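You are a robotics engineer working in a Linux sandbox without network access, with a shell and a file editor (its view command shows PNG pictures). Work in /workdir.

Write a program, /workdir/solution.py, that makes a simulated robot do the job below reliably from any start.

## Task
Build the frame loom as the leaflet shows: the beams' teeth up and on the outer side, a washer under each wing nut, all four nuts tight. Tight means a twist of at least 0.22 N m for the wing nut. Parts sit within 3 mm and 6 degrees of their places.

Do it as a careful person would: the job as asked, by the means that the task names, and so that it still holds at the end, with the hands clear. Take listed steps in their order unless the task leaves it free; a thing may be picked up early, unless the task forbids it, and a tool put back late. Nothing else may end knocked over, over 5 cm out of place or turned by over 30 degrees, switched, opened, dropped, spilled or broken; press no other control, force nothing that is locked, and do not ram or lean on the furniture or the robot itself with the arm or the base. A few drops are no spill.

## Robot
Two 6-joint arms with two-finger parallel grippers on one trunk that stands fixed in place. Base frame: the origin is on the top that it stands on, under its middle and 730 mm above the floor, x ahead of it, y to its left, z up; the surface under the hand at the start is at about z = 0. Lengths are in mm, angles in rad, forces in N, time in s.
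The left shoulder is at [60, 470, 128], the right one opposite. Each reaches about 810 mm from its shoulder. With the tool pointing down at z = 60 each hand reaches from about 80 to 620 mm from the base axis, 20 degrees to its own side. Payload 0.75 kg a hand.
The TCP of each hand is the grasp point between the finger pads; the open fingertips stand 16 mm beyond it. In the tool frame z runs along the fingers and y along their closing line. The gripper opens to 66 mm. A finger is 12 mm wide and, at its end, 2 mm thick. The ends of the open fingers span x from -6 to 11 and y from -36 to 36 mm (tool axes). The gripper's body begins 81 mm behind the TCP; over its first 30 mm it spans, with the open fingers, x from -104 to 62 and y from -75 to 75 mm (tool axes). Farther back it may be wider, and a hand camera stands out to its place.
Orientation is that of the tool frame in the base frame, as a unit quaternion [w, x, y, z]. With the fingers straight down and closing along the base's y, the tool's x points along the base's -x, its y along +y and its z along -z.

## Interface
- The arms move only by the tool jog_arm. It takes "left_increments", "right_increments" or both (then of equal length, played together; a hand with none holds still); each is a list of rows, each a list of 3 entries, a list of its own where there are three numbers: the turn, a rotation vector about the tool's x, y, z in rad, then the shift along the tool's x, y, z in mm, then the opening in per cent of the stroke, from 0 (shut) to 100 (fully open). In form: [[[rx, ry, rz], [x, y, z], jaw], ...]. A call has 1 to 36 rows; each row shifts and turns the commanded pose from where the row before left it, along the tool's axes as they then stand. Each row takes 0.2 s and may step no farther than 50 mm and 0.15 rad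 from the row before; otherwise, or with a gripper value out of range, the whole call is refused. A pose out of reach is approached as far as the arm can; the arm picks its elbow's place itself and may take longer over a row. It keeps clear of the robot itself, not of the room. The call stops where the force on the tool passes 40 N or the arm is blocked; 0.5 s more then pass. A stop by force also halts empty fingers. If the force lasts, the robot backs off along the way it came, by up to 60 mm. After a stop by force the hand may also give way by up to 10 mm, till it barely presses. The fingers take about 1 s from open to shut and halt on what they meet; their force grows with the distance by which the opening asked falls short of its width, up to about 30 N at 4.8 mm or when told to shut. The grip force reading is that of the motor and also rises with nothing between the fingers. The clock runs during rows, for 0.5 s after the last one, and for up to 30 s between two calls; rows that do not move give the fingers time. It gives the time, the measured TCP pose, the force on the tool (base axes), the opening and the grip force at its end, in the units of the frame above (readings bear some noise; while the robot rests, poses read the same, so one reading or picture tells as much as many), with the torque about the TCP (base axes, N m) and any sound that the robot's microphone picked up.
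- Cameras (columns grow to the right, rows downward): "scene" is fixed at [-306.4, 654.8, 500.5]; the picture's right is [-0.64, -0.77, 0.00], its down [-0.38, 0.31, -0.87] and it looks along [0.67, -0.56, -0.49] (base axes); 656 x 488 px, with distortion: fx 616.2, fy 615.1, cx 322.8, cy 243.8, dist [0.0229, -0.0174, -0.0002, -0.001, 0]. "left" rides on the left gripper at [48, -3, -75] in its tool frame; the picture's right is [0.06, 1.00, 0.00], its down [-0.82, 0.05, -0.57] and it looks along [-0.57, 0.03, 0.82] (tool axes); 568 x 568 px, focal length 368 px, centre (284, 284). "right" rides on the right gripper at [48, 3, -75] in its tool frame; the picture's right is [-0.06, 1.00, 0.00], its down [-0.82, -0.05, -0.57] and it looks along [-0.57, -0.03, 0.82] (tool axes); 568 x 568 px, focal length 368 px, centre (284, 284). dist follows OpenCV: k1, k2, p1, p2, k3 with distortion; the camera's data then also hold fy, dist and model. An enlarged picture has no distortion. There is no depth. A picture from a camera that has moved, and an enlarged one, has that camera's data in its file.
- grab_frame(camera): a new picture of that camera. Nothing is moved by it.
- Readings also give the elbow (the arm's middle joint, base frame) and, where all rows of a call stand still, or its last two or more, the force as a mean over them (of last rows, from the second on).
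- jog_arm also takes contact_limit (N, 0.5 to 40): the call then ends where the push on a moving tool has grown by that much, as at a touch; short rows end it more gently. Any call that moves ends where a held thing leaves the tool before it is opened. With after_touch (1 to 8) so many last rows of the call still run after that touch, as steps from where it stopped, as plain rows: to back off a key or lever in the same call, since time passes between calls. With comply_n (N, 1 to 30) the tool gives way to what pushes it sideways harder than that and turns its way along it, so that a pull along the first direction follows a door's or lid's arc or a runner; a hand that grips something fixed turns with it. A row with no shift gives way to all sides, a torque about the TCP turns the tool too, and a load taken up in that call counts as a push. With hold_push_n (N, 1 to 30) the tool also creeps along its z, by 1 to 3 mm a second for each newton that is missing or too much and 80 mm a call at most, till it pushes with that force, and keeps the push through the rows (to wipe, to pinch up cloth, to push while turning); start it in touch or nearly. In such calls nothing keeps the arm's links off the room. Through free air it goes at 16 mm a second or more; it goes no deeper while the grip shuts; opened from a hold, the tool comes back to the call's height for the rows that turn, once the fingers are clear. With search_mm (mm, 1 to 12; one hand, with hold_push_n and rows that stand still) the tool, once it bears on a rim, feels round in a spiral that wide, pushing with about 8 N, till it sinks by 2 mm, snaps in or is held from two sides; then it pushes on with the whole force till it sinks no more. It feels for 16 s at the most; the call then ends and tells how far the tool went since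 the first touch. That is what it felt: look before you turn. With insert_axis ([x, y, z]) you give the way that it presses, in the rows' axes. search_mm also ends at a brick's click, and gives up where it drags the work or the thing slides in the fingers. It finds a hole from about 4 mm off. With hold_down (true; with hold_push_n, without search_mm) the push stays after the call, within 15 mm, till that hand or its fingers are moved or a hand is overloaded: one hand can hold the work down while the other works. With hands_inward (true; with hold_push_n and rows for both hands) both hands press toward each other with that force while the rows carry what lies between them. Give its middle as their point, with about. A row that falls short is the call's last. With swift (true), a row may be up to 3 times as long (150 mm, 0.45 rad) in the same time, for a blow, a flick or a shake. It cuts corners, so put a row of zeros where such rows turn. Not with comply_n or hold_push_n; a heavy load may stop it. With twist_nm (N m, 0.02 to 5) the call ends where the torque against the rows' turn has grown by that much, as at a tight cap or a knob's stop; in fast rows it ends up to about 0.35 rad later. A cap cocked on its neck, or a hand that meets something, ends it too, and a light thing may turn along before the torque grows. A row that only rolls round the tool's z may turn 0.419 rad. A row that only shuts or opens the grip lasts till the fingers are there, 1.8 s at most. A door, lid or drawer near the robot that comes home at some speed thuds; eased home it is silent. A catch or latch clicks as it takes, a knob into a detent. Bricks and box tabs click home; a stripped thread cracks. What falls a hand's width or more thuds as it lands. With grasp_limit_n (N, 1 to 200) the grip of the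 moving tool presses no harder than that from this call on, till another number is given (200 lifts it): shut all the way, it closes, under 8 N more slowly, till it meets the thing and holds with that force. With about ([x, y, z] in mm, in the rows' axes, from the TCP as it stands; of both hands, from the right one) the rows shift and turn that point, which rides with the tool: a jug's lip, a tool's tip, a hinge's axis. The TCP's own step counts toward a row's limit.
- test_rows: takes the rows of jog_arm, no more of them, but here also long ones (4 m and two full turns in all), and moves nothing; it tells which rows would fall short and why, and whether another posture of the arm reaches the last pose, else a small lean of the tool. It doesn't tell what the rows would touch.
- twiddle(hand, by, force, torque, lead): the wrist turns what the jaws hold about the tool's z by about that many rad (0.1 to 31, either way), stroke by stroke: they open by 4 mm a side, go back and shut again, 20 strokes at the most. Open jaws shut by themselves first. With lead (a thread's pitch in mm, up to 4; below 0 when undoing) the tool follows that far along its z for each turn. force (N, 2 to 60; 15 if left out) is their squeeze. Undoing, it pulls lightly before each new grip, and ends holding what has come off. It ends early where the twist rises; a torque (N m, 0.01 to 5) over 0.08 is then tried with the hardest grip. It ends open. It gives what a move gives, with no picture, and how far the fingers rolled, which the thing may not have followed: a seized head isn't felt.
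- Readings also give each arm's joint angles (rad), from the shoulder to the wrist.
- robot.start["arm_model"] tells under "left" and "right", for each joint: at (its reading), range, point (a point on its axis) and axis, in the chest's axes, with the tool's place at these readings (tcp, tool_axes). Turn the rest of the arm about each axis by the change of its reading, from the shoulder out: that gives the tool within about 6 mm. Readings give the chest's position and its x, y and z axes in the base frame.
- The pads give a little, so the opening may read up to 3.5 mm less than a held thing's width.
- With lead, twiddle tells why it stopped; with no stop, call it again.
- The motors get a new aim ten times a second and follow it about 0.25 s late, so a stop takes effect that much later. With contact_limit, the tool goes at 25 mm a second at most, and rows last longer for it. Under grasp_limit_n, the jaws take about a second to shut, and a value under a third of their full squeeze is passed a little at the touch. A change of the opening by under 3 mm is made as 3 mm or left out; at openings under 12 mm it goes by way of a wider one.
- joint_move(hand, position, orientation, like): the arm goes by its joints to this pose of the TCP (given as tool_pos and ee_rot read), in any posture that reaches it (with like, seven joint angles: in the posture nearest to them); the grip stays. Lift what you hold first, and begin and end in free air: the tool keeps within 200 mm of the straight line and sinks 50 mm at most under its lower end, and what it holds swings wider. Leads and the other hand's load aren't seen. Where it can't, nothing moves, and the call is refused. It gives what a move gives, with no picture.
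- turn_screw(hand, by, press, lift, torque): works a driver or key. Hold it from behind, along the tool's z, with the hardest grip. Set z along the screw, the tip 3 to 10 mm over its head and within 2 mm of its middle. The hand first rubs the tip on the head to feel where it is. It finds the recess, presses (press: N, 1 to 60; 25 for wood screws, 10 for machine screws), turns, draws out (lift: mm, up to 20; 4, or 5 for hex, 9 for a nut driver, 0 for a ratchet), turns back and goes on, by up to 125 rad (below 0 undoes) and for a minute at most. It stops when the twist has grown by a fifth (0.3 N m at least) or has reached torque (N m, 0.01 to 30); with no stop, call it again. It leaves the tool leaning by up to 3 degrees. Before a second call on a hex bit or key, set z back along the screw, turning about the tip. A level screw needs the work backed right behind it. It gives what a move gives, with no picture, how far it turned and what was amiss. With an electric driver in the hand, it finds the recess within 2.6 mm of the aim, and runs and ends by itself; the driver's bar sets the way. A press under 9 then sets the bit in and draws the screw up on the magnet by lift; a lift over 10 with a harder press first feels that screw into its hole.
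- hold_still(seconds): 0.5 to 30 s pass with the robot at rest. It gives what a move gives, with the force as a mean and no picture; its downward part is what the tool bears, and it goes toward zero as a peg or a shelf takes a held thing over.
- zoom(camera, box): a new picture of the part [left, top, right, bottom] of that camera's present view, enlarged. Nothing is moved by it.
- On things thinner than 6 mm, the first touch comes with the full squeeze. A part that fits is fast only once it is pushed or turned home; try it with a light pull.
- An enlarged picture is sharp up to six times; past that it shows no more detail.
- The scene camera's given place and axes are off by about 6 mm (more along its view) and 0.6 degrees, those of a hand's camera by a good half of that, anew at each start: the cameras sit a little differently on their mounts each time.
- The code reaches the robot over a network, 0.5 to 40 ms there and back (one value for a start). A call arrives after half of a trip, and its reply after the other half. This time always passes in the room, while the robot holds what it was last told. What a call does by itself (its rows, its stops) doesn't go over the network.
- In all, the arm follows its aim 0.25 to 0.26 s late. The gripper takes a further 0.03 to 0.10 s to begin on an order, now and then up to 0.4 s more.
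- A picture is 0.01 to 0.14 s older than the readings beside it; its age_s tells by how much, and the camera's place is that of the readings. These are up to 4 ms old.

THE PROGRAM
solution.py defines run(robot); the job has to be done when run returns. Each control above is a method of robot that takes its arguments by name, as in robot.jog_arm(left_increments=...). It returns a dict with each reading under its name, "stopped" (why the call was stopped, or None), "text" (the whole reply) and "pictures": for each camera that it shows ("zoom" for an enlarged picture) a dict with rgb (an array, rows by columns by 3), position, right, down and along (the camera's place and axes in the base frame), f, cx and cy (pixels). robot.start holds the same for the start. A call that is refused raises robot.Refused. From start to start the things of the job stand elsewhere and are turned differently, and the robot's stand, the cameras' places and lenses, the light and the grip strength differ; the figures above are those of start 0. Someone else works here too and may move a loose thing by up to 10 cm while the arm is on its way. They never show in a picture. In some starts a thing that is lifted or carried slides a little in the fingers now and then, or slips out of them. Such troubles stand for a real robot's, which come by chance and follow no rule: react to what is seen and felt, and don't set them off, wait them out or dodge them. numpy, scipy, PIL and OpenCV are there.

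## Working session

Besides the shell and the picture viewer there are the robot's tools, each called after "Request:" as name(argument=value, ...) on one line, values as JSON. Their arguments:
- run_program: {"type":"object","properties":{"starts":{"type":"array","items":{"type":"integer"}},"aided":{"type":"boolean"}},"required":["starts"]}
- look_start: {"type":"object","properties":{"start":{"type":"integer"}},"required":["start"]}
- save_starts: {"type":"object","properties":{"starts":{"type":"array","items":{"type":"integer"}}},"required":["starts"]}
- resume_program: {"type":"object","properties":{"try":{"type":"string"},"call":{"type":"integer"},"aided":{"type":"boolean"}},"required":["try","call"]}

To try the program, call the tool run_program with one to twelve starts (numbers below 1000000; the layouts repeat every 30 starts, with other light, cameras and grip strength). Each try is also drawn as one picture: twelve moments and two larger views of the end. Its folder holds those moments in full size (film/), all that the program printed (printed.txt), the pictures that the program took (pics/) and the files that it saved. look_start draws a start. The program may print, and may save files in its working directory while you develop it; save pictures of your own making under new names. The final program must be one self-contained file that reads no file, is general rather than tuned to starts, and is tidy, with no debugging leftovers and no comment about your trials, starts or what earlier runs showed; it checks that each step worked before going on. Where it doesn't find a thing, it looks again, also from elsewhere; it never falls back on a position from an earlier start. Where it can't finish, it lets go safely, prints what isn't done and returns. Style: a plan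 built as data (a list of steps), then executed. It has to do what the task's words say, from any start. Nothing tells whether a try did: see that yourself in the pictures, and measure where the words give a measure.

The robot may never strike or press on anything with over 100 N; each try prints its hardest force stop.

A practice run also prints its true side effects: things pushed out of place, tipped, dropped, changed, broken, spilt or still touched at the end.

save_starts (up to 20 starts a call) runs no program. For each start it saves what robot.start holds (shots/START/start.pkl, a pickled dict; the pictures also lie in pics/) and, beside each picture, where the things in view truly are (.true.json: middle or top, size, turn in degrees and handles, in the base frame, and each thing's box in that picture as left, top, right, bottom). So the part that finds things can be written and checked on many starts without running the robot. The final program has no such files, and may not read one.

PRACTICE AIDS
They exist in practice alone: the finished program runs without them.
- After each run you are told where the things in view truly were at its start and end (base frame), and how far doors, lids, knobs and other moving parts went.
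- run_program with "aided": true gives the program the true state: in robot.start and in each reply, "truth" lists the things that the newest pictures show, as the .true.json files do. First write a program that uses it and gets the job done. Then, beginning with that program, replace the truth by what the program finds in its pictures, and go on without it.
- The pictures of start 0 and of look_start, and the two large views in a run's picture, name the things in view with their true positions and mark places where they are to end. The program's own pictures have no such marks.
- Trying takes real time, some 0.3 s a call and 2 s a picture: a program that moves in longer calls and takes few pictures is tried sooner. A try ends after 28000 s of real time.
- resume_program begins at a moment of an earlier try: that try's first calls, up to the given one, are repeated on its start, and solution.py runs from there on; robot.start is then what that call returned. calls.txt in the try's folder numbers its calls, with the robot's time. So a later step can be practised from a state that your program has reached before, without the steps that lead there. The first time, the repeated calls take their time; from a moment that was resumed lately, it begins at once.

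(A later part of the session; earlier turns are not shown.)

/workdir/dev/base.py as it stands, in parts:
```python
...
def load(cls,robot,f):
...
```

```bash
cd /workdir && ls runs | grep -E "start(18|48|78|108)$"; ls runs/052_start108 | head; ls runs/052_start108/pics | wc -l; tail -5 runs/052_start108/calls.txt | cut -c1-200; cat tools/pics.py; for r in $(ls runs | grep -E "start(18|48|78)$"); do echo $r; tail -2 runs/$r/printed.txt | cut -c1-200; done
```

```text
024_start18
027_start18
028_start18
034_start48
036_start48
037_start48
038_start48
039_start48
040_start48
041_start48
042_start48
043_start48
045_start78
052_start108
calls.txt
film
film.png
pics
printed.txt
solution.py
2246
3865 6657.4 s grab_frame
3866 6660.5 s jog_arm
3867 6661.2 s jog_arm
3868 6661.2 s grab_frame
3869 6664.4 s jog_arm
import sys,glob,cv2,os,numpy as np
run=sys.argv[1];size=int(sys.argv[2]);cols=int(sys.argv[3]);a,b=float(sys.argv[4]),float(sys.argv[5])
d='/workdir/runs/'+run
cs=[(int(l.split()[0]),float(l.split()[1])) for l in open(d+'/calls.txt') if l.split()[-1] in('zoom','grab_frame')]
ps=[p for p in sorted(glob.glob(d+'/pics/*.png'),key=lambda p:int(os.path.basename(p).split('_')[0])) if not os.path.basename(p).startswith('000')]
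ps=ps[len(ps)-len(cs):];cs=cs[len(cs)-len(ps):]
ims=[]
for (c,t),p in zip(cs,ps):
    if a<=t<=b:
        im=cv2.resize(cv2.imread(p),(size,size),interpolation=cv2.INTER_AREA);cv2.putText(im,'%d t%.0f'%(c,t),(5,15),0,.5,(0,255,255));ims.append(im)
print(len(ims))
while len(ims)%cols: ims.append(0*ims[0])
cv2.imwrite('/workdir/tmp/a.jpg',np.vstack([np.hstack(ims[i:i+cols]) for i in range(0,len(ims),cols)]))
024_start18
frame within reach: the frame is not where it was
FAILED frame within reach
027_start18
lease stick: the lease stick is not where it was
FAILED lease stick
028_start18
heddle bar: the heddle bar does not lie as it seemed to
heddle bar: chaos
034_start48
           ~~~~~~~~~~~~~~~^^^
IndexError: list index out of range
036_start48
    raise Stopped(reply['stopped'] or 'the hand fell short in ' + short[0])
<run_path>.Stopped: stopped in row 1 (right hand): the arm was blocked; the commanded pose is now the measured one
037_start48
jm None [0.997, 1.066, 0.0, 0.033, 0.002, 2.178, 0.984] [348.9, -23.9, 158.9] []
jm None [0.506, 0.89, 0.0, 0.035, 0.005, 2.213, 0.508] [506.4, -221.4, 251.2] []
038_start48
[(0.6, np.float64(0.1959528369882137), 80), (0.6, np.float64(0.1959528369882137), 80), (0.6, np.float64(0.1959528369882137), 80), (0.8, np.float64(0.1959528369882137), 80)] None [1.005, 0.278, 0.0, 0.
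[(0.75, 0.6, 0)] None [1.007, -0.031, 0.0, 1.302, 0.002, 1.525, 0.995] [276.4, -128.1, 330.7] []
039_start48
040_start48
survey: the hand fell short in row 1 (row 1: joint 3, 5 at its end (1 is at the shoulder); short by 28.0 mm and 0.105 rad)
survey: the hand fell short in row 1 (row 1: joint 3, 5 at its end (1 is at the shoulder); short by 19.0 mm and 0.087 rad)
041_start48
stuck? ([0.998, 0.77, 0.0, 0.255, 0.002, 1.869, 0.986], [361.3, -1.3, 263.8], None, ['right hand out of reach, approached as far as the arm can'])
    (6, 3, 0.04) ([0.995, 0.648, 0.0, 0.23, -0.002, 1.885, 0.986], [350.7, -22.9, 337.5], None, ['right hand out of reach, approached as far as the arm can'])
042_start48
   out ([0.377, 0.869, 1.737], 283.2, None, [])
    (100, 9) ([0.588, 0.897, 1.491], 173.3, None, [])
043_start48
ok 0 ([0.672, 0.646, 1.587], 206.5)
stuck? 3 ([0.73, 0.379, 1.789], 252.0)
045_start78
wing nut 2: stopped in row 3 (right hand): the held thing left the tool; the commanded pose is now the measured one
lease stick: the lease stick is not where it was
```

View /workdir/runs/052_start108/film.png

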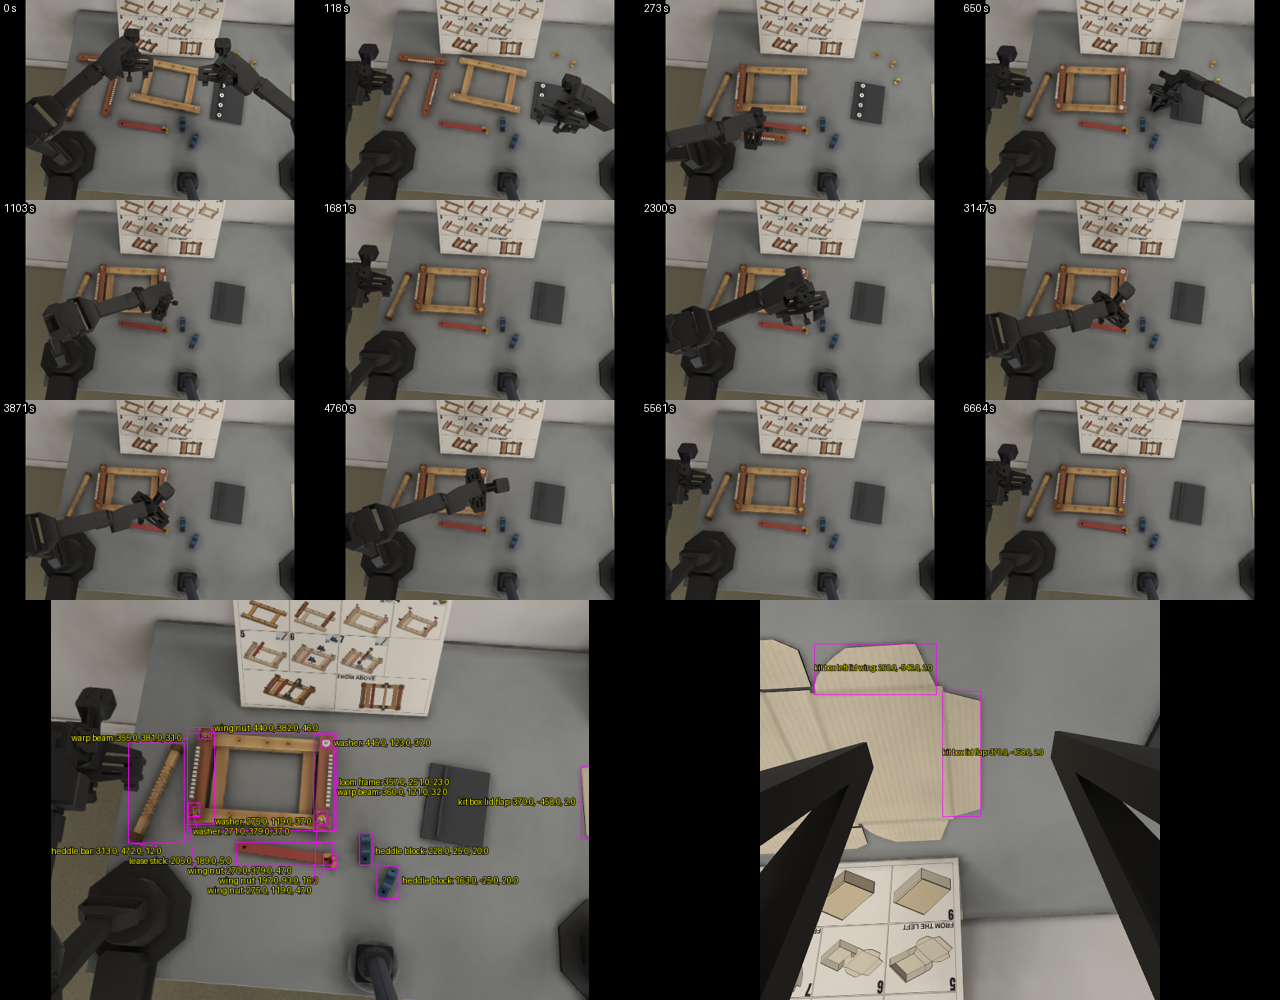

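```bash
cd /workdir && python3 tools/pics.py 052_start108 400 4 1480 1600; grep -n "wing nut\|doubt" runs/045_start78/log.txt | head -40 | cut -c1-200; ls shots | tr '\n' ' '; cat dev/full.py; ls dev tools
```

```text
20
303:448 t591 STEP wing nut 1
304:448 t591 STAND wing nut left -36.00 22.34 grip 4 [186.60 82.97 11.36] -> (249.2 -28.9 2.6|12.7 -18.7 -28.9)
306:451 t596 fit wing nut share 0.40 firm 0.39 105 [13.89 -2.94 -0.04 16.15 -19.84 -8.54]
307:453 t597 found wing nut (208.1 82.1 14.8|38.5 -106.5 -103.4) 0.91 0.84 72 True [3.68 -2.66 7.83] 
308:453 t597 TROUBLE wing nut 1 the wing nut is not where it was 
309:456 t600 STAND wing nut left 36.00 24.10 grip 4 [189.76 83.92 14.30] -> (279.1 -15.8 2.8|24.8 7.1 71.7)
311:461 t608 fit wing nut share 0.87 firm 0.84 215 [-2.65 -0.10 1.85 7.54 -9.33 2.07]
319:473 t628 fit wing nut share 0.75 firm 0.59 202 [0.09 -0.16 -0.03 1.60 -0.69 8.47]
324:482 t640 fit wing nut share 0.89 firm 0.83 255 [-0.24 -0.17 0.15 -0.16 0.64 -178.26]
332:492 t653 fit wing nut share 0.90 firm 0.89 221 [-0.25 0.26 0.00 0.79 0.38 -0.09]
348:509 t671 PECK wing nut (0, 0) 1.88 [-4.50 1.40 15.10]
349:511 t672 fit wing nut share 0.90 firm 0.88 218 [0.15 0.28 -0.08 -0.28 0.32 0.37]
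354:519 t679 fit wing nut share 0.85 firm 0.75 253 [0.45 -0.11 0.15 -0.23 -0.53 0.00]
355:519 t679 CONFIRM wing nut True (0.4 -0.1 0.1|-0.3 -0.5 0.0) 43.50
394:609 t816 fit wing nut share 0.72 firm 0.68 224 [-0.21 0.09 -0.05 0.07 1.51 -0.00]
395:609 t816 CONFIRM wing nut True (0.2 0.0 -0.0|0.6 -1.4 -0.0) 38.21
397:609 t816 STEP wing nut 2
398:609 t816 STAND wing nut right -36.00 22.24 grip 3 [564.55 -195.01 7.37] -> (285.2 -19.2 2.6|20.2 -19.7 -132.4)
401:613 t822 fit wing nut share 0.90 firm 0.85 252 [-0.72 3.98 -0.53 -0.61 -0.86 7.54]
409:620 t831 TROUBLE wing nut 2 stopped in row 3 (right hand): the held thing left the tool; the commanded pose is now the measured one 
419:647 t880 doubt wing nut 0.60 0.50 0.74
421:650 t888 doubt wing nut 0.65 0.61 0.96
422:650 t888 doubt wing nut 0.68 0.55 0.93
423:650 t888 found wing nut (545.9 -165.9 7.0|23.6 -102.8 -86.5) 0.95 0.95 21 False [-35.19 35.91 -0.04] 
424:650 t888 STAND wing nut right -36.00 24.40 grip 4 [527.91 -165.32 10.86] -> (295.3 -9.5 2.8|-5.0 -28.8 -115.9)
426:653 t896 fit wing nut share 0.87 firm 0.84 239 [0.85 0.05 -0.81 2.40 -0.19 0.48]
434:664 t908 fit wing nut share 0.89 firm 0.88 58 [0.39 0.21 0.65 1.95 -1.04 -1.10]
440:674 t922 fit wing nut share 0.74 firm 0.70 216 [0.50 -0.92 0.35 -0.45 -0.70 -178.14]
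448:684 t933 fit wing nut share 0.91 firm 0.91 223 [-0.41 0.04 -0.06 -0.51 0.57 0.30]
456:691 t941 PECK wing nut (0, 0) 1.08 [-3.10 0.40 13.10]
457:693 t942 fit wing nut share 0.92 firm 0.91 224 [0.26 0.05 -0.24 -0.43 0.56 -0.44]
462:701 t950 fit wing nut share 0.80 firm 0.80 235 [0.02 0.20 0.04 1.44 0.52 -0.01]
463:701 t950 CONFIRM wing nut True (0.2 -0.0 0.0|0.4 -1.5 -0.0) 43.05
499:782 t1074 fit wing nut share 0.78 firm 0.73 253 [0.05 -0.07 0.01 -0.84 0.45 -0.00]
500:782 t1074 CONFIRM wing nut True (0.0 0.1 0.0|-0.1 -1.0 -0.0) 37.97
502:782 t1074 STEP wing nut 3
503:782 t1074 STAND wing nut right -36.00 23.04 grip 4 [456.09 -302.45 3.32] -> (284.7 -20.2 2.7|10.7 -26.0 -121.8)
506:786 t1081 fit wing nut share 0.90 firm 0.84 258 [-0.14 0.10 -0.49 -9.49 -13.47 1.27]
514:797 t1094 fit wing nut share 0.97 firm 0.96 60 [-0.21 -0.25 0.68 0.64 -0.44 1.08]
520:807 t1109 fit wing nut share 0.77 firm 0.75 206 [1.50 0.74 0.14 0.46 -0.21 -1.93]
0 1 10 104 11 12 13 134 14 15 16 164 17 18 19 2 20 21 22 23 24 25 26 27 28 29 3 4 44 48 5 6 7 74 8 9 exec(open('/workdir/dev/base.py').read())
RESUME=None
def run(robot):
    robot=SPY[0]=Spy(robot)
    if RESUME: job=load(Loom,robot,RESUME)
    else:
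        job=Loom(robot);job.done=0;attempt(job,'survey',job.survey,[]);job.near=np.sign(job.frame.T[1,0]);save(job,'0')
        note('missing',[k.name for k in KINDS if job.missing(k)])
    steps=plan(job)
    for i,st in enumerate(steps):
        if i<job.done: continue
        note('STEP',st[0])
        if not attempt(job,*st): print('FAILED',st[0]);break
        job.done=i+1;save(job,str(i+1))
    attempt(job,'free',job.recover,[]);attempt(job,'retire',job.retire,[])
dev:
__pycache__
base.py
chaos.py
fake.py
final_v1.py
full.py
lib0.py
off.py
parts0.py
plot.py
refine.py
refine2.py
rp.py
runs
shapes0.py
slot.py
t1.py
t10.py
t11.py
t12.py
t13.py
t14.py
t15.py
t16.py
t17.py
t18.py
t19.py
t2.py
t20.py
t21.py
t22.py
t23.py
t24.py
t25.py
t26.py
t27.py
t28.py
t29.py
t3.py
t30.py
t31.py
t32.py
t33.py
t34.py
t35.py
t4.py
t40.py
t41.py
t42.py
t43.py
t44.py
t45.py
t46.py
t47.py
t48.py
t5.py
t6.py
t7.py
t8.py
t9.py
tmp
vis0.py
wdrop.py
x010.py
x013.py
x014.py
x015.py
x016.py
x017.py
x018.py
x019.py
x020.py
x021.py

tools:
build.py
ctx.py
film.py
fits.py
kin.py
pics.py
sheet.py
sub.py
sum.py
tab.py
```

```bash
cd /workdir && cat src/25_parts.py src/30_vision.py
```

```text
# ---------------------------------------------------------------- the loom's parts and the hand

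RAIL, BEAM_TOP, BOLT_TOP, PEG_TOP = 20.0, 36.0, 45.0, 34.0
BOLTS = [(x, y) for x in (-130, 130) for y in (-85, 85)]
TIP = np.array([3.15, 0, 16.0])
PAD = shift(3.15, 0, 13.0)
FINGER = [(16, -1.95, 8.25, 0, 1.7), (-10, -9.1, 13.7, 2.05, 12.7), (-36, -20, 22, 4, 25), (-76, -26, 26, 7, 28)]


def frame_shape():
    s = Shape(1.0)
    for y in (-85, 85):
        s.box(0, y, 300, 28, 2, RAIL, WOOD, 1.2)
        for x in (-130, 130):
            s.post(x, y, 2.85, RAIL, BOLT_TOP, STEEL, 0.9)
        for x in (-60, 2, 48):
            s.post(x, y, 2.85, RAIL, PEG_TOP, BRASS, 0.9)
    for x in (-95, 95):
        s.box(x, 0, 28, 150, 2, 14, WOOD, 1.2)
    return s.done()


def slat_shape(width, length, height, stuff, teeth=()):
    s = Shape(1.0)
    s.box(0, 0, width, length, 0, height, stuff, 0.5)
    for y in (-85, 85):
        s.hole(0, y, 3.4, 0, height)
    for y in teeth:
        s.box(11, y, 8, 5.8, height, 23, TOOTH, 0.9)
    return s.done()


def bar_shape():
    s = Shape(1.0)
    s.box(0, 0, 16, 196, 4, 20, WOOD, 0.6)
    for y in (-104.5, 104.5):
        s.box(0, y, 24, 13, 0, 24, CAP, 1.0)
    return s.done()


def block_shape():
    s = Shape(0.5)
    s.box(0, 0, 64, 20, 0, 8.9, BLUE, 0.5)
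    s.box(0, 0, 32, 20, 7, 24, BLUE, 0.5)
    for side in (-1, 1):
        s.plate([(side * x, z) for x, z in ((8.6, 22), (16, 22), (16, 40), (10.45, 40), (8.6, 37))], 20, BLUE, 0.5)
        s.hole(side * 23, 0, 3.45, 0, 8.9)
    return s.done()


def nut_shape():
    s = Shape(0.25)
    s.post(0, 0, 7, 0, 9, BRASS, 0.7, loose=True)
    s.hole(0, 0, 3.35, 0, 9, BORE)
    wing = (6.4, 2.6), (12, 4.3), (17.5, 11.3), (16.45, 16.5), (14.6, 18), (10.2, 17.85), (5.6, 8.9)
    for side in (-1, 1):
        s.plate([(side * x, z) for x, z in wing], 3.0, BRASS, 0.3)
    return s.done()


def washer_shape():
    s = Shape(0.25)
    s.post(0, 0, 8.97, 0, 1.6, SHINY, 0.1, loose=True)
    s.hole(0, 0, 3.33, 0, 1.6)
    return s.done()


@lru_cache(100)
def hand_shape(opening, body=True, step=2.0):
    s = Shape(step)
    for side in (-1, 1):
        cuts = [rectangle(x0, x1, side * (opening / 2 + y0), side * (opening / 2 + y1), z)
                for z, x0, x1, y0, y1 in FINGER]
        for low, high in zip(cuts, cuts[1:]):
            s.loft(low, high, DARK)
    if body:
        s.box(0, 0, 64, 150, -200, -76, DARK)
        s.box(53, 0, 22, 16, -94, -66, DARK)
        s.box(-67, 0, 74, 52, -140, -83, DARK)
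    s.done()
    s.lot[s.X[:, 2] < -4] = np.inf
    return s


def board_shape():
    s = Shape(1.0)
    s.box(0, 0, 130, 170, 0, 8, SLATE, 0.8)
    s.loft(rectangle(-34.5, -29.5, -80, 80, 8), rectangle(-34.5, -29.5, -80, 80, 16), SLATE, edges=False)
    return s.done()


def leaflet_shape():
    s = Shape(2.0)
    s.plate([(0, 3.5), (2, 2.5), (153, 263), (151, 264)], 420, PAPER)
    return s.done()


def stand_shape():
    """The robot's trunk, the feet of its arms, the wall, and the leaflet of the job next to this one."""
    s = Shape(2.0)
    s.post(0, 0, 55, 0, 110, DARK)
    s.loft(rectangle(-35, 20, -25, 25, 100), rectangle(-215, -160, -25, 25, 600), DARK)
    for y in (-470, 470):
        s.post(60, y, 112, 0, 25, DARK)
        s.post(60, y, 97, 0, 170, DARK)
    s.loft(rectangle(700, 800, -900, 900, 0), rectangle(700, 800, -900, 900, 900), DARK, edges=False)
    s.loft(rectangle(500, 700, -900, -420, 0), rectangle(655, 700, -900, -420, 270), DARK, edges=False)
    return s.done()


MOUNTING, TURNING, MOVING = range(3)


class Grip:
    """What a grip is good for; its point, closing direction and width; where on the pads the point is to lie."""

    def __init__(self, use, point, axis, width, pad=PAD):
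        self.use, self.point, self.axis, self.width, self.pad = use, np.array(point, float), axis, width, pad


def slat_grips(height, width):
    return [Grip(MOVING if y else MOUNTING, (0, y, height), EX, width) for y in (0, -38, 38, -72, 72)]


def side_grips(x, height, span):
    return [Grip(MOVING, (x, y, height / 2), EZ, height) for y in (0, -38, 38, -72, 72) if abs(y) < span]


class Kind:
    """A sort of thing: how many there are, the stuffs it is known by, and its grips.

    It rests upright or as given by (tilt, roll); after a fall also tumbled round its length by the given angles.
    """

    def __init__(self, name, count, shape, stuffs, period, grips=(), rests=(), tumbles=()):
        def resting(R):
            return grounded(shape, pose(R) @ shift(*-shape.middle))

        self.name, self.count, self.shape, self.stuffs, self.period = name, count, shape, stuffs, rad(period)
        self.grips = grips
        self.rests = [resting(rot_x(rad(tilt)) @ rot_z(rad(roll))) for tilt, roll in [(0, 0), *rests]]
        self.tumbles = [resting(rot_y(rad(angle))) for angle in tumbles]

    def spread(self, T):
        """How a thing may lie that rests on a level face."""
        return spread_of(10, 1, 5 if self is NUT else 1, 0.01 if self is WASHER else 10)

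    def propped(self, T):
        """How a thing may lie that has fallen on to something."""
        return spread_of(10, 12, 10, 10)

    def brink(self, T):
        """An attitude from which a thing that lies tumbled at T falls nearer to upright, or None."""
        lie = deg(np.arctan2(-T[2, 0], T[2, 2]))
        if self is NUT:
            return rot_x(rad(130)) if T[2, 2] < -0.8 else None
        if self is WASHER:
            return rot_y(rad(np.clip(lie, -50, 50)))
        return rot_y(rad(127 if abs(lie) > 125 else 48 * np.sign(lie))) if self.tumbles else None


def lowest(shape, T):
    return apply(T, shape.tips)[:, 2].min()


def grounded(shape, T):
    return shift(z=-lowest(shape, T)) @ T


FRAME = Kind('frame', 1, frame_shape(), [WOOD, BRASS], 360, [Grip(MOVING, (-15, y, 11), EY, 28) for y in (-85, 85)])
WARP_BEAM = Kind('warp beam', 2, slat_shape(30, 210, 16, BEAM, range(-54, 55, 9)), [BEAM], 360,
                 slat_grips(6.5, 30) + side_grips(-7, 16, 100) + side_grips(10, 23, 54), tumbles=(90, -90, -162.4))
STICK = Kind('lease stick', 1, slat_shape(20, 200, 9, RED), [RED], 180,
             slat_grips(4.3, 20) + side_grips(0, 9, 100), tumbles=(90,))
BAR = Kind('heddle bar', 1, bar_shape(), [WOOD, CAP], 180, slat_grips(10, 16))
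BLOCK = Kind('heddle block', 2, block_shape(), [BLUE], 360,
             [Grip(MOUNTING, (0, 0, 15), EY, 20), Grip(TURNING, (0, 0, 27), EX, 32)]
             + [Grip(MOVING, (13.5 * side, 0, 20), EZ, 40) for side in (-1, 1)], [(90, 0)])
NUT = Kind('wing nut', 4, nut_shape(), [BRASS], 360,
           [Grip(MOUNTING, (0, 0, 4.7), EY, 14, shift(0.6, 0, 13)), Grip(TURNING, (0, 0, 12), EX, 35),
            Grip(MOVING, (0, 0, 5.5), EZ, 11)]
           + [Grip(TURNING, (13 * side, 0, 13), unit([0.84 * side, 0, -0.54]), 10) for side in (-1, 1)],
           [(90, 0), (90, 18.6), (90, -18.6), (121, 0)], tumbles=(180,))
WASHER = Kind('washer', 4, washer_shape(), [SHINY], 1,
              [Grip(MOUNTING, (0, 0, 0.8), rot_z(rad(yaw))[:, 0], 18) for yaw in range(0, 180, 30)])
BOARD = Kind('parts board', 1, board_shape(), [SLATE], 180)
LEAFLET = Kind('leaflet', 1, leaflet_shape(), [PAPER], 360)
STAND = Kind('stand', 1, stand_shape(), [DARK], 360)
KINDS = [FRAME, BOARD, WARP_BEAM, STICK, BAR, BLOCK, NUT, WASHER]
# ridges that a washer overhangs on both sides: their distance from the middle, half length and height
RIDGES = {BOARD: (32, 80, 16), BLOCK: (13.2, 10, 40)}


# ---------------------------------------------------------------- pictures

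# hue (degrees), saturation and log brightness, all against the table's grey
ANY = (-9, 9)
COLOURS = {WOOD: ((-68, -46), (0.26, 0.72), ANY), BRASS: ((-100, -58), (0.62, 9), ANY),
           BEAM: ((-45, -22), (0.30, 0.9), ANY), RED: ((-20, 0), (0.40, 9), ANY),
           BLUE: ((118, 168), (0.13, 9), ANY), CAP: ((-50, -22), (0.22, 0.6), (-9, -0.2)),
           STEEL: (None, (-9, 0.22), (-0.45, 9)), TOOTH: (None, (-9, 0.27), (-0.35, 9)),
           DARK: (None, (-9, 0.3), (-9, -0.5)), SLATE: (None, (-9, 0.12), (-9, -0.3)),
           PAPER: (None, (-9, 0.22), (0.1, 9)), SHINY: (None, (-9, 0.22), ANY),
           HOLE: (None, ANY, ANY), BORE: (None, ANY, ANY)}
# the same, widened for edges, which have to be found in glare and shade too
EDGE_COLOURS = {**COLOURS, WOOD: ((-68, -46), (0.17, 0.72), ANY), BEAM: ((-48, -18), (0.14, 0.9), ANY),
                RED: ((-22, 2), (0.2, 9), ANY), TOOTH: (None, (-9, 0.27), (-0.85, 9))}
HUED = np.array([COLOURS[stuff][0] is not None for stuff in range(len(COLOURS))])


def within(x, span, soft):
    return np.clip(np.minimum(x - span[0], span[1] - x) / soft + 0.5, 0, 1)


def like(colours, ranges):
    hue, saturation, light = colours
    hues, saturations, lights = ranges
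    score = within(saturation, saturations, 0.1) * within(light, lights, 0.2)
    return score if hues is None else score * within(hue, hues, 6)


class View:
    """A picture, the pose T of its camera, and the pixels that the fingers block."""

    def __init__(self, picture, grey):
        self.rgb, self.T = picture['rgb'], None
        self.f, self.c = float(picture['f']), np.array([picture['cx'], picture['cy']]) - 0.5
        self.size = np.array(self.rgb.shape[1::-1])
        self.cache, self.blocked = {}, np.zeros(self.rgb.shape[:2], bool)
        self.grey = self.table_grey(grey)

    def table_grey(self, usual):
        L = np.log(cv2.resize(self.rgb, None, fx=0.125, fy=0.125, interpolation=cv2.INTER_AREA) + 6.0).reshape(-1, 3)
        if usual is None:
            return np.median(L[(np.ptp(L, axis=1) < 0.25) & (L.mean(1) > np.log(70))], 0)
        light = (L - usual).mean(1)
        plain = light[(np.ptp(L - usual, axis=1) < 0.045) & (abs(light - 0.05) < 0.33)]
        return usual + np.median(np.r_[plain, np.zeros(len(L) // 25)])

    def smooth(self, sigma):
        if sigma not in self.cache:
            self.cache[sigma] = cv2.GaussianBlur(self.rgb.astype(np.float32), (0, 0), sigma)
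        return self.cache[sigma]

    def pixels(self, points):
        local = (points - self.T[:3, 3]) @ self.T[:3, :3]
        return local[..., :2] / np.maximum(local[..., 2:], 1.0) * self.f + self.c, local[..., 2]

    def ground(self, pixels, z):
        """Where the rays of these pixels meet the level z."""
        xy = (np.asarray(pixels, float) - self.c) / self.f
        rays = np.concatenate([xy, np.ones_like(xy[..., :1])], -1) @ self.T[:3, :3].T
        return self.T[:3, 3] + rays * (z - self.T[2, 3]) / np.minimum(rays[..., 2:], -0.02)

    def colours(self, rgb):
        L = np.log(rgb + 6) - self.grey.astype(np.float32)
        u, v = L[..., 0] - L[..., 1], L[..., 2] - L[..., 1]
        return deg(np.arctan2(v, u)), np.hypot(u, v), L.mean(-1)

    def likeness(self, stuff):
        if 'colours' not in self.cache:
            self.cache['colours'] = self.colours(self.smooth(1.2))
        if ('like', stuff) not in self.cache:
            score = like(self.cache['colours'], COLOURS[stuff])
            if stuff == SHINY:
                width = int(12 * self.f / self.T[2, 3]) | 1
                rise = cv2.morphologyEx(self.cache['colours'][2], cv2.MORPH_TOPHAT, np.ones((width, width)))
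                score *= within(rise, (0.2, 9), 0.15) * within(self.cache['colours'][2], (-0.6, 9), 0.2)
            self.cache['like', stuff] = score.astype(np.float32)
        return self.cache['like', stuff]

    def scale(self, point):
        """Pixels to the millimetre at this point."""
        return self.f / max(20.0, self.pixels(point)[1])

    def cover(self, shape, T, mm):
        """The pixels that the shape covers, with a rim."""
        width = int(2 * mm * self.scale(apply(T, shape.middle))) | 1
        return cv2.dilate((self.paint(shape, T) >= 0).astype(np.uint8), np.ones((width, width))) > 0

    def paint(self, shape, T, project=None, size=None):
        """A picture of the shape's stuffs, with -1 beside it."""
        canvas = np.full((self.size if size is None else size)[::-1], -1, np.int16)
        for i in np.argsort(-norm(apply(T, shape.middles) - self.T[:3, 3], axis=1)):
            at, depth = (project or self.pixels)(apply(T, shape.corners[i]))
            if depth.min() > 1:
                hull = cv2.convexHull((np.clip(at, -3e4, 3e4) * 8).round().astype(np.int32))
                cv2.fillConvexPoly(canvas, hull, int(shape.stuffs[i]), shift=3)
        return canvas


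def find_edges(view, shape, T, reach, blockers, spacing=4.0):
    """Looks along the normals of the shape's contour for the edges in the picture."""
    eye = apply(inv(T), view.T[:3, 3])
    X, out, shows = shape.outline(eye)
    W = apply(T, X)
    at, depth = view.pixels(W)
    along = view.pixels(W + 0.1 * shape.t @ T[:3, :3].T)[0] - at
    dense = np.where(shape.kind == EDGE, 1.0, 2.0)
    k = np.nonzero(shows & (depth > 15) & (at > 3).all(1) & (at < view.size - 4).all(1)
                   & (shape.lot < norm(along, axis=1) * 10 * shape.length * dense / spacing))[0]
    k = k[~view.blocked[at[k, 1].round().astype(int), at[k, 0].round().astype(int)]]
    beside, others = X[k] + 0.3 * out[k], shape.owner[k, None] != np.arange(len(shape.stuffs))
    alike = others & (shape.stuff[k, None] == shape.stuffs)
    k = k[~shape.hides(eye, beside, others, -0.1) & ~shape.hides(eye, 2 * beside - eye, alike, -0.1)]
    for other, place in blockers:
        origin, points = apply(inv(place), view.T[:3, 3]), apply(inv(place), W[k] + 0.5 * EZ)
        hidden, alike = other.hides(origin, points), shape.stuff[k, None] == other.stuffs
        k = k[~(hidden | other.hides(origin, 2 * points - origin, alike) if alike.any() else hidden)]
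    if len(k) == 0:
        return None
    W, at, stuff, along = W[k], at[k], shape.stuff[k], unit(along[k])
    normal = along[:, ::-1] * [1, -1]
    normal *= np.sign(dot(normal, view.pixels(W + 0.1 * out[k] @ T[:3, :3].T)[0] - at))[:, None]
    pitch = 1.0 if reach < 16 else 2.0
    n = int(np.ceil(reach / pitch)) + 3
    steps = np.arange(-n, n + 1) * pitch
    line = at[:, None] + steps[None, :, None] * normal[:, None]
    profile = sum(cv2.remap(view.smooth(0.7 * pitch), (line + s * along[:, None]).astype(np.float32), None,
                            cv2.INTER_LINEAR, borderMode=cv2.BORDER_REPLICATE) for s in (-1.3, 0, 1.3)) / 3
    colours = view.colours(profile)
    change = (profile[:, 2:] - profile[:, :-2]) / np.exp(view.grey).astype(np.float32)
    light = change.mean(-1)
    slope = np.sqrt(dot(change, change) - 2.6 * light ** 2)
    inside = np.zeros(profile.shape[:2])
    for s in np.unique(stuff):
        inside[stuff == s] = like([c[stuff == s] for c in colours], EDGE_COLOURS[s])
    strength = slope[:, 2:-2]
    peak = (strength >= slope[:, 1:-3]) & (strength > slope[:, 3:-1])
    score = peak * strength ** 2 / (strength ** 2 + 0.07 ** 2) * np.maximum(inside[:, 1:-5], inside[:, :-6])
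    score *= 1 - 0.9 * HUED[stuff, None] * np.minimum(inside[:, 5:-1], inside[:, 6:])
    score *= (stuff != HOLE)[:, None] | (light[:, 2:-2] < 0)
    best = (score * (0.3 + strength) * np.exp(-(steps[3:-3] / reach) ** 2)).argmax(1)
    rows = np.arange(len(k))
    a, b, c = (slope[rows, best + j] for j in (1, 2, 3))
    offset = steps[best + 3] + pitch * np.clip(0.5 * (a - c) / np.minimum(a - 2 * b + c, -1e-9), -0.5, 0.5)
    weight = np.where(score[rows, best] > 0.2, score[rows, best], 0)
    return dict(k=k, X=X[k], normal=normal, found=at + offset[:, None] * normal, weight=weight, view=view,
                leeway=np.maximum(1.5, 0.3 * view.f / depth[k]))


def misses(edges, T):
    """Pixel misses along the normals, and their slopes against a nudge of T."""
    view, normal = edges['view'], edges['normal']
    W = apply(T, edges['X'])
    at, depth = view.pixels(W)
    slope = np.c_[normal, -dot(normal, at - view.c) / view.f] * (view.f / depth)[:, None] @ view.T[:3, :3].T
    return dot(edges['found'] - at, normal), np.hstack([slope, np.cross(W - T[:3, 3], slope)])


class Fit:
    """The pose near guess (covariance: spread) at which the shape's contour lies on the pictures' edges.

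    share is the part of the contour that does; firm is the same for the worst direction, as of a slat's ends.
    """

    def __init__(self, shape, guess, spread, views, mm, blockers=()):
        self.T, self.covariance, self.share, self.firm, self.count = guess, spread, 0.0, 0.0, 0
        prior = np.linalg.inv(spread)
        scale = max(view.scale(apply(guess, shape.middle)) for view in views)
        first, last = np.clip(mm * scale, 5, 80), max(3.0, 0.5 * scale)
        for reach in np.r_[np.geomspace(first, last, 2 + int(2 * np.log(max(1, first / last)))), last]:
            self.edges = [e for e in (find_edges(view, shape, self.T, reach, blockers) for view in views) if e]
            if not self.edges:
                return
            weight, leeway = (np.concatenate([e[key] for e in self.edges]) for key in ('weight', 'leeway'))
            for soft in reach * np.array([0.6, 0.4, 0.25, 0.18]):
                miss, J = map(np.concatenate, zip(*[misses(e, self.T) for e in self.edges]))
                w = weight / (1 + (miss / np.maximum(soft, leeway / 2)) ** 2) ** 2 / max(1.0, 0.3 * reach) ** 2
                H = J.T * w @ J + prior
                self.T = nudge(self.T, np.linalg.solve(H, J.T * w @ miss + prior @ gap(self.T, guess)))
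        good = (weight > 0) & (abs(miss) < leeway)
        telling = (unit(J[:, :3]) @ self.T[:3, :3]) ** 2
        self.covariance, self.share, self.count = np.linalg.inv(H), good.mean(), good.sum()
        self.firm = ((good @ telling + 3) / (telling.sum(0) + 3)).min()

    @property
    def merit(self):
        return self.count * self.share * self.firm


def best_fit(shape, guesses, spread, view, mm, blockers=()):
    return max((Fit(shape, T, spread, [view], mm, blockers) for T in guesses), key=lambda f: f.merit)


def spread_of(across, up, tilt, turn):
    """A pose's covariance from millimetres and degrees."""
    return np.diag(np.r_[across, across, up, rad([tilt, tilt, turn])] ** 2)


def spread_about(T, centre, mm, degrees):
    """The covariance of T if it swings about centre."""
    A = np.eye(6)
    A[:3, 3:] = np.cross(np.eye(3), T[:3, 3] - centre).T
    return A @ spread_of(mm, mm, degrees, degrees) @ A.T


def on_bench(point):
    return 20 < point[0] < 700 and -420 < point[1] < 620


def patches(view, kind, free, level):
    """The middles of the patches of the kind's colour, largest first, with their share of its size."""
    mask = ((view.likeness(kind.stuffs[0]) > 0.5) & free).astype(np.uint8)
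    mask = cv2.morphologyEx(mask, cv2.MORPH_CLOSE, np.ones((5, 5)))
    _, _, stats, middles = cv2.connectedComponentsWithStats(mask)
    sides = np.sort(np.ptp(kind.shape.tips, axis=0))
    found = []
    for area, middle in zip(stats[1:, 4], middles[1:]):
        point = view.ground(middle, level + kind.shape.middle[2])
        share = area / view.scale(point) ** 2 / (sides[1] * sides[2])
        if 0.1 < share < 2.5 and area > 25 and norm(point - view.T[:3, 3]) < 650 and on_bench(point):
            found.append((share, point))
    return sorted(found, key=lambda patch: -patch[0])


def match(view, kind, rests, centre, free, level):
    """The likeliest poses near centre, by laying the kind's outline on its colours."""
    half, play, grain = 56, 36, kind.shape.size / 40
    steps = np.arange(-half - play, half + play) * grain
    plane = np.stack(np.meshgrid(centre[0] + steps, centre[1] + steps, centre[2]), -1)[:, :, 0]
    at = view.pixels(plane)[0].astype(np.float32)
    layers = {stuff: cv2.remap((view.likeness(stuff) - 0.4) * free, at, None, cv2.INTER_LINEAR)
              for stuff in kind.stuffs}

    def project(points):
        pixels, depth = view.pixels(points)
        return (view.ground(pixels, centre[2]) - centre)[:, :2] / grain + half, depth

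    peaks = []
    for rest in rests:
        ring = []
        for yaw in np.arange(0, kind.period, rad(5 if kind.shape.size > 50 else 15)):
            T = flat(centre[0], centre[1], yaw, level) @ rest
            stencil = view.paint(kind.shape, T, project, (2 * half, 2 * half))
            score = sum(cv2.matchTemplate(layer, (stencil == stuff).astype(np.float32), cv2.TM_CCORR)
                        for stuff, layer in layers.items())
            _, best, _, (i, j) = cv2.minMaxLoc(score)
            ring.append((best, shift((i - play) * grain, (j - play) * grain) @ T))
        peaks += [peak for i, peak in enumerate(ring)
                  if peak[0] >= max(ring[i - 1][0], ring[(i + 1) % len(ring)][0])]
    peaks.sort(key=lambda peak: -peak[0])
    return [T for score, T in peaks[:2 + 2 * len(rests)] if score > 0.85 * peaks[0][0] > 0]


def specks(view, free):
    """How much, and at which pixels, things stand out that are nowhere longer than a washer."""
    light = view.smooth(0.7).mean(-1) / np.float32(np.exp(view.grey).mean())
    half = int(13 * view.f / view.T[2, 3])
    ends = [np.round(half * rot_z(a)[:2, 0]).astype(int) for a in np.arange(12) * np.pi / 12]
    strokes = [cv2.line(np.zeros((2 * half + 1,) * 2, np.uint8), (half + end).tolist(), (half - end).tolist(), 1)
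               for end in ends]
    rise = light - np.max([cv2.morphologyEx(light, cv2.MORPH_OPEN, stroke) for stroke in strokes], 0)
    dip = np.min([cv2.morphologyEx(light, cv2.MORPH_CLOSE, stroke) for stroke in strokes], 0) - light
    score = cv2.GaussianBlur(np.clip(np.maximum(rise, dip) - 0.03, 0, 0.3) * free, (0, 0), half / 3)
    rows, columns = np.nonzero((score == cv2.dilate(score, np.ones((2 * half + 1,) * 2))) & (score > 0.002))
    return list(zip(score[rows, columns], np.c_[columns, rows]))


def match_edges(view, shape, poses, free):
    """The poses, each shifted on the level to where its contour lies best on the picture's edges; best first."""
    grain = view.scale(poses[0][:3, 3]) / 2.5
    small = cv2.resize(view.smooth(0.6 * grain), None, fx=1 / grain, fy=1 / grain, interpolation=cv2.INTER_AREA)
    gx, gy = (cv2.Sobel(small / np.exp(view.grey).astype(np.float32), -1, i, 1 - i) / 8 for i in (1, 0))
    layers = np.stack([dot(gx, gx) - dot(gy, gy), 2 * dot(gx, gy)], -1) / (dot(gx, gx) + dot(gy, gy) + 0.001)[..., None]
    layers *= cv2.resize(free.astype(np.float32), small.shape[1::-1])[..., None]
    half, found = int(2.5 * shape.size) + 3, []
    for T in poses:
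        eye, centre = apply(inv(T), view.T[:3, 3]), view.pixels(T[:3, 3])[0]
        X, out, shows = shape.outline(eye)
        at, beside = (view.pixels(apply(T, points[shows]))[0] for points in (X, X + 0.1 * out))
        nx, ny = unit(beside - at).T
        stencil = np.zeros((2 * half + 1, 2 * half + 1, 2), np.float32)
        columns, rows = np.clip((at - centre) / grain + half, 0, 2 * half).round().astype(int).T
        stencil[rows, columns] = np.c_[nx * nx - ny * ny, 2 * nx * ny]
        score = cv2.matchTemplate(layers, stencil, cv2.TM_CCORR) / norm(stencil)
        _, best, _, corner = cv2.minMaxLoc(score)
        found.append((best, pose(T[:3, :3], view.ground((np.add(corner, half) + 0.5) * grain - 0.5, T[2, 3]))))
    return [T for _, T in sorted(found, key=lambda peak: -peak[0])]


def filling(view, kind, T, free):
    """How much of the thing shows in the picture, and how much of that has the right colour."""
    painted = view.paint(kind.shape, T)
    whole = view.paint(kind.shape, T, lambda points: (view.pixels(points)[0] / 4 + 200, view.pixels(points)[1]),
                       (540, 540))
    shows = (painted == kind.stuffs[0]) & free
    if not shows.any():
        return 0.0, 0.0
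    return shows.sum() / max(shows.sum(), 16 * (whole == kind.stuffs[0]).sum()), view.likeness(kind.stuffs[0])[shows].mean()
```

```bash
cd /workdir && cat > tmp/lst.py <<'E'
import json,glob
for s in range(30):
    seen={}
    for f in glob.glob('shots/%d/pics/*.true.json'%s):
        d=json.load(open(f))
        items=d if isinstance(d,list) else d.get('things',d)
        for t in items:
            p=t.get('middle') or t.get('top')
            if p: seen[(t['name'],tuple(round(x) for x in p))]=t
    odd=[(n,p) for (n,p) in seen if (n,p[2]) not in {('wing nut',7),('wing nut',9),('wing nut',15),('washer',17),('warp beam',12),('heddle bar',12),('lease stick',5),('heddle block',20),('loom frame',23),('parts board',8),('leaflet',133),('lease stick',4),('warp beam',11)} and 'kit' not in n]
    print(s,sum(n=='wing nut' for n,p in seen),odd)
E
python3 tmp/lst.py; cat dev/base.py; sed -n 1,60p dev/rp.py; sed -n 1,50p dev/off.py
```

```text
0 0 []
1 0 []
2 0 []
3 0 []
4 0 []
5 0 []
6 0 []
7 0 []
8 0 []
9 0 []
10 0 []
11 0 []
12 0 []
13 0 []
14 0 []
15 0 []
16 0 []
17 0 []
18 0 []
19 0 []
20 0 []
21 0 []
22 0 []
23 0 []
24 0 []
25 0 []
26 0 []
27 0 []
28 0 []
29 0 []
import sys,os,pickle,time,glob,json
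for _f in sorted(glob.glob('/workdir/src/[1-8]*.py')): exec(compile(open(_f).read(),_f,'exec'))
np.set_printoptions(precision=2,suppress=True,linewidth=160)
def draw(v,s,T,im=None,col=(0,255,0),k=1):
    im=cv2.resize(v.rgb,None,fx=k,fy=k,interpolation=cv2.INTER_CUBIC) if im is None else im
    eye=apply(inv(T),v.T[:3,3]);X,o,m=s.outline(eye);X=X[m];m=~s.hides(eye,X+.2*o[m],s.owner[m][:,None]!=np.arange(len(s.stuffs)),-.1);at,d=v.pixels(apply(T,X[m]))
    for u in np.round((at[d>5]+.5)*k-.5).astype(int):
        if 0<=u[0]<im.shape[1] and 0<=u[1]<im.shape[0]: im[u[1],u[0]]=col
    return im
def sheet(ims,cols,f,size=None):
    from PIL import Image
    ims=[cv2.resize(i,(size,size),interpolation=cv2.INTER_AREA) if size else i for i in ims]
    while len(ims)%cols: ims.append(0*ims[0])
    Image.fromarray(np.vstack([np.hstack(ims[i:i+cols]) for i in range(0,len(ims),cols)])).save(f,quality=90)
def loadviews(run,tag,arm):
    out=[]
    for d in pickle.load(open(f'/workdir/runs/{run}/views.pkl','rb')):
        if d['tag']==tag and d['side']==arm.side:
            v=View(dict(rgb=cv2.imdecode(d['rgb'],1),f=d['f'],cx=d['c'][0]+.5,cy=d['c'][1]+.5),arm.grey);v.q=d['q'];v.opening=d['opening'];out.append(arm.place(v))
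    return out
class Spy:
    """counts calls so that a state can be saved for resume_program"""
    def __init__(s,r): s.r=r;s.n=0;s.start=r.start;s.Refused=r.Refused;s.last=r.start;s.truth=[]
    def __getattr__(s,k):
        if k.startswith('__'): raise AttributeError(k)
        f=getattr(s.r,k)
        def g(*a,**o):
            s.n+=1;x=f(*a,**o)
            if 'clock' in x: s.last=x
            s.reply=x;s.truth=x.get('truth',s.truth)
            return x
        return g
SPY=[None];LOGF=[None]
def fmt(x):
    if isinstance(x,np.ndarray) and x.shape==(4,4): return '(%.1f %.1f %.1f|%.1f %.1f %.1f)'%(*x[:3,3],*deg(rot_log(x[:3,:3])))
    if isinstance(x,np.ndarray): return '['+' '.join('%.2f'%v for v in x.ravel())+']'
    if isinstance(x,(float,np.floating)): return '%.2f'%x
    if isinstance(x,Thing): return x.kind.name
    return str(x)
def note(what,*a):
    n=SPY[0].n if SPY[0] else 0
    if a and isinstance(a[0],View):
        v,t,f=a[:3];os.makedirs('fits',exist_ok=True)
        im=draw(v,t.shape,t.T,col=(255,0,0));cv2.imwrite(f'fits/{n:04d}.jpg',draw(v,t.shape,f.T,im)[...,::-1])
        a=(t,'share',f.share,'firm',f.firm,int(f.count),gap(t.T,f.T)*[1,1,1,57.3,57.3,57.3],*a[3:])
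    with open('log.txt','a') as o: print(n,'t%.0f'%(SPY[0].last['clock'] if SPY[0] else 0),what,*map(fmt,a),file=o)
def truth_of(thing,T):
    tr=getattr(SPY[0],'truth',None)
    tr=tr.get('things') if isinstance(tr,dict) else tr
    if not tr: return ''
    m=apply(T,thing.shape.middle);w=thing.kind.name.split()[-1]
    c=[t for t in tr if w in t.get('name','')]
    if not c: return 'no truth'
    P=lambda t:np.array(t['centre'])
    t=min(c,key=lambda t:norm(P(t)-m));return 'TRUE off '+fmt(P(t)-m)+' tilt %s'%t.get('tilt')
ALLK=KINDS+[LEAFLET,STAND]
def save(job,name):
    th=job.things;A=list(job.arms)
    ref=lambda x:None if x is None else ('arm',A.index(x)) if x in A else ('thing',th.index(x))
    d=dict(n=SPY[0].n,things=[(ALLK.index(t.kind),ref(t.parent),{k:v for k,v in vars(t).items() if k not in('kind','shape','parent','tried')}) for t in th],
      arms=[({k:v for k,v in vars(a).items() if k not in('robot','held')},ref(a.held)) for a in A],
      sights=[(ref(s.arm),ref(s.thing),s.q,s.seen,s.weight) for s in job.sights if s.thing is None or s.thing in th],
      job={k:v for k,v in vars(job).items() if k not in('things','sights','left','right','arms','robot')})
    pickle.dump(d,open(f'state_{name}.pkl','wb'));note('SAVED',name,'cpu %.0f rss %.0f'%(time.process_time(),__import__('resource').getrusage(0).ru_maxrss/1e3))
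def load(cls,robot,f):
    d=pickle.load(open(f,'rb'));job=cls.__new__(cls);job.robot=robot;robot.n=d['n'];vars(job).update(d['job'])
    A=job.left,job.right=job.arms=tuple(Arm.__new__(Arm) for _ in range(2));th=job.things=[Thing(ALLK[k],np.eye(4)) for k,_,_ in d['things']]
    de=lambda r:None if r is None else (A if r[0]=='arm' else th)[r[1]]
    for t,(_,p,v) in zip(th,d['things']): vars(t).update(v);t.parent=de(p)
    for a,(v,h) in zip(A,d['arms']): vars(a).update(v);a.held=de(h);a.robot=robot
    job.sights=[]
    for a,t,q,seen,w in d['sights']:
        s=Sight.__new__(Sight);s.arm,s.thing,s.q,s.seen,s.weight=de(a),de(t),q,seen,w;job.sights.append(s)
    return job
exec(open('/workdir/dev/base.py').read())
import re
from PIL import Image
def note(*a): pass
class R0:
    n=0
def picture(run,call):
    d='/workdir/runs/'+run
    cs=[int(l.split()[0]) for l in open(d+'/calls.txt') if l.split()[-1] in('zoom','grab_frame')]
    ps=[p for p in sorted(glob.glob(d+'/pics/*.png'),key=lambda p:int(os.path.basename(p).split('_')[0])) if not os.path.basename(p).startswith('000')]
    ps=ps[len(ps)-len(cs):] if len(ps)>=len(cs) else ps
    k=max(i for i,c in enumerate(cs) if c<=call);p=ps[k]
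    j=json.load(open(p[:-4]+'.json'));j['rgb']=np.array(Image.open(p).convert('RGB'));return j,p
def state(run,call):
    d='/workdir/runs/'+run
    s=[(int(l.split()[0]),l.split()[3]) for l in open(d+'/log.txt') if ' SAVED ' in l]
    i=[x for x in s if x[0]<=call][-1][1]
    job=load(Loom,R0(),d+'/state_%s.pkl'%i)
    for t in job.things:
        for k,v in dict(fell=False,propped=False,missed_at=[]).items(): vars(t).setdefault(k,v)
    return job
def view_at(job,run,call,opening=66,side='left'):
    pic,p=picture(run,call);arm=getattr(job,side)
    read=camera_pose(pic)@inv(arm.given_mount);v=View(pic,arm.grey)
    v.q,v.opening=arm.joints_of(shift(*-np.median(arm.skews,0))@read),opening
    return arm.place(v)
def parse(s):
    v=list(map(float,re.findall(r'-?\d+\.\d+',s)));return pose(rot(rad(v[3:6])),v[:3])
def show_edges(f,v,k=1):
    im=cv2.resize(v.rgb,None,fx=k,fy=k)
    for e in f.edges:
        m=misses(e,f.T)[0];at=v.pixels(apply(f.T,e['X']))[0]
        for p,w,mm,l in zip(at,e['weight'],m,e['leeway']):
            cv2.circle(im,tuple(((p+.5)*k-.5).round().astype(int).tolist()),1,(255,0,0) if w==0 else (0,255,0) if abs(mm)<l else (0,0,255),-1)
    return im
TRACE=[]
import sys; sys.path.insert(0,'/workdir/dev')
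from lib0 import *
import json,glob
from PIL import Image
def load(f):
    p=json.load(open(f.replace('.png','.json')))
    p={k:(np.array(v) if isinstance(v,list) else v) for k,v in p.items()}
    p['rgb']=np.array(Image.open(f).convert('RGB'));return p
def rect(p,c,yaw,z,w,h,s,grid=10):
    u,v=np.meshgrid((np.arange(int(w*s))+.5)/s-w/2,h/2-(np.arange(int(h*s))+.5)/s)
    X=np.stack([u,v,0*u],-1)@Rz(np.radians(yaw)).T+[c[0],c[1],z]
    m=(proj(p,X)-.5).astype(np.float32)
    im=cv2.remap(p['rgb'],m[...,0],m[...,1],cv2.INTER_CUBIC)
    o=im.copy()
    for x in range(-int(w/2/grid)*grid,int(w/2)+1,grid):
        cv2.line(o,(int((x+w/2)*s),0),(int((x+w/2)*s),im.shape[0]),(0,255,255) if x%50==0 else (0,120,255),1)
    for y in range(-int(h/2/grid)*grid,int(h/2)+1,grid):
        cv2.line(o,(0,int((h/2-y)*s)),(im.shape[1],int((h/2-y)*s)),(0,255,255) if y%50==0 else (0,120,255),1)
    return cv2.addWeighted(im,.7,o,.3,0)
def save(im,f): Image.fromarray(im).save(f)
```

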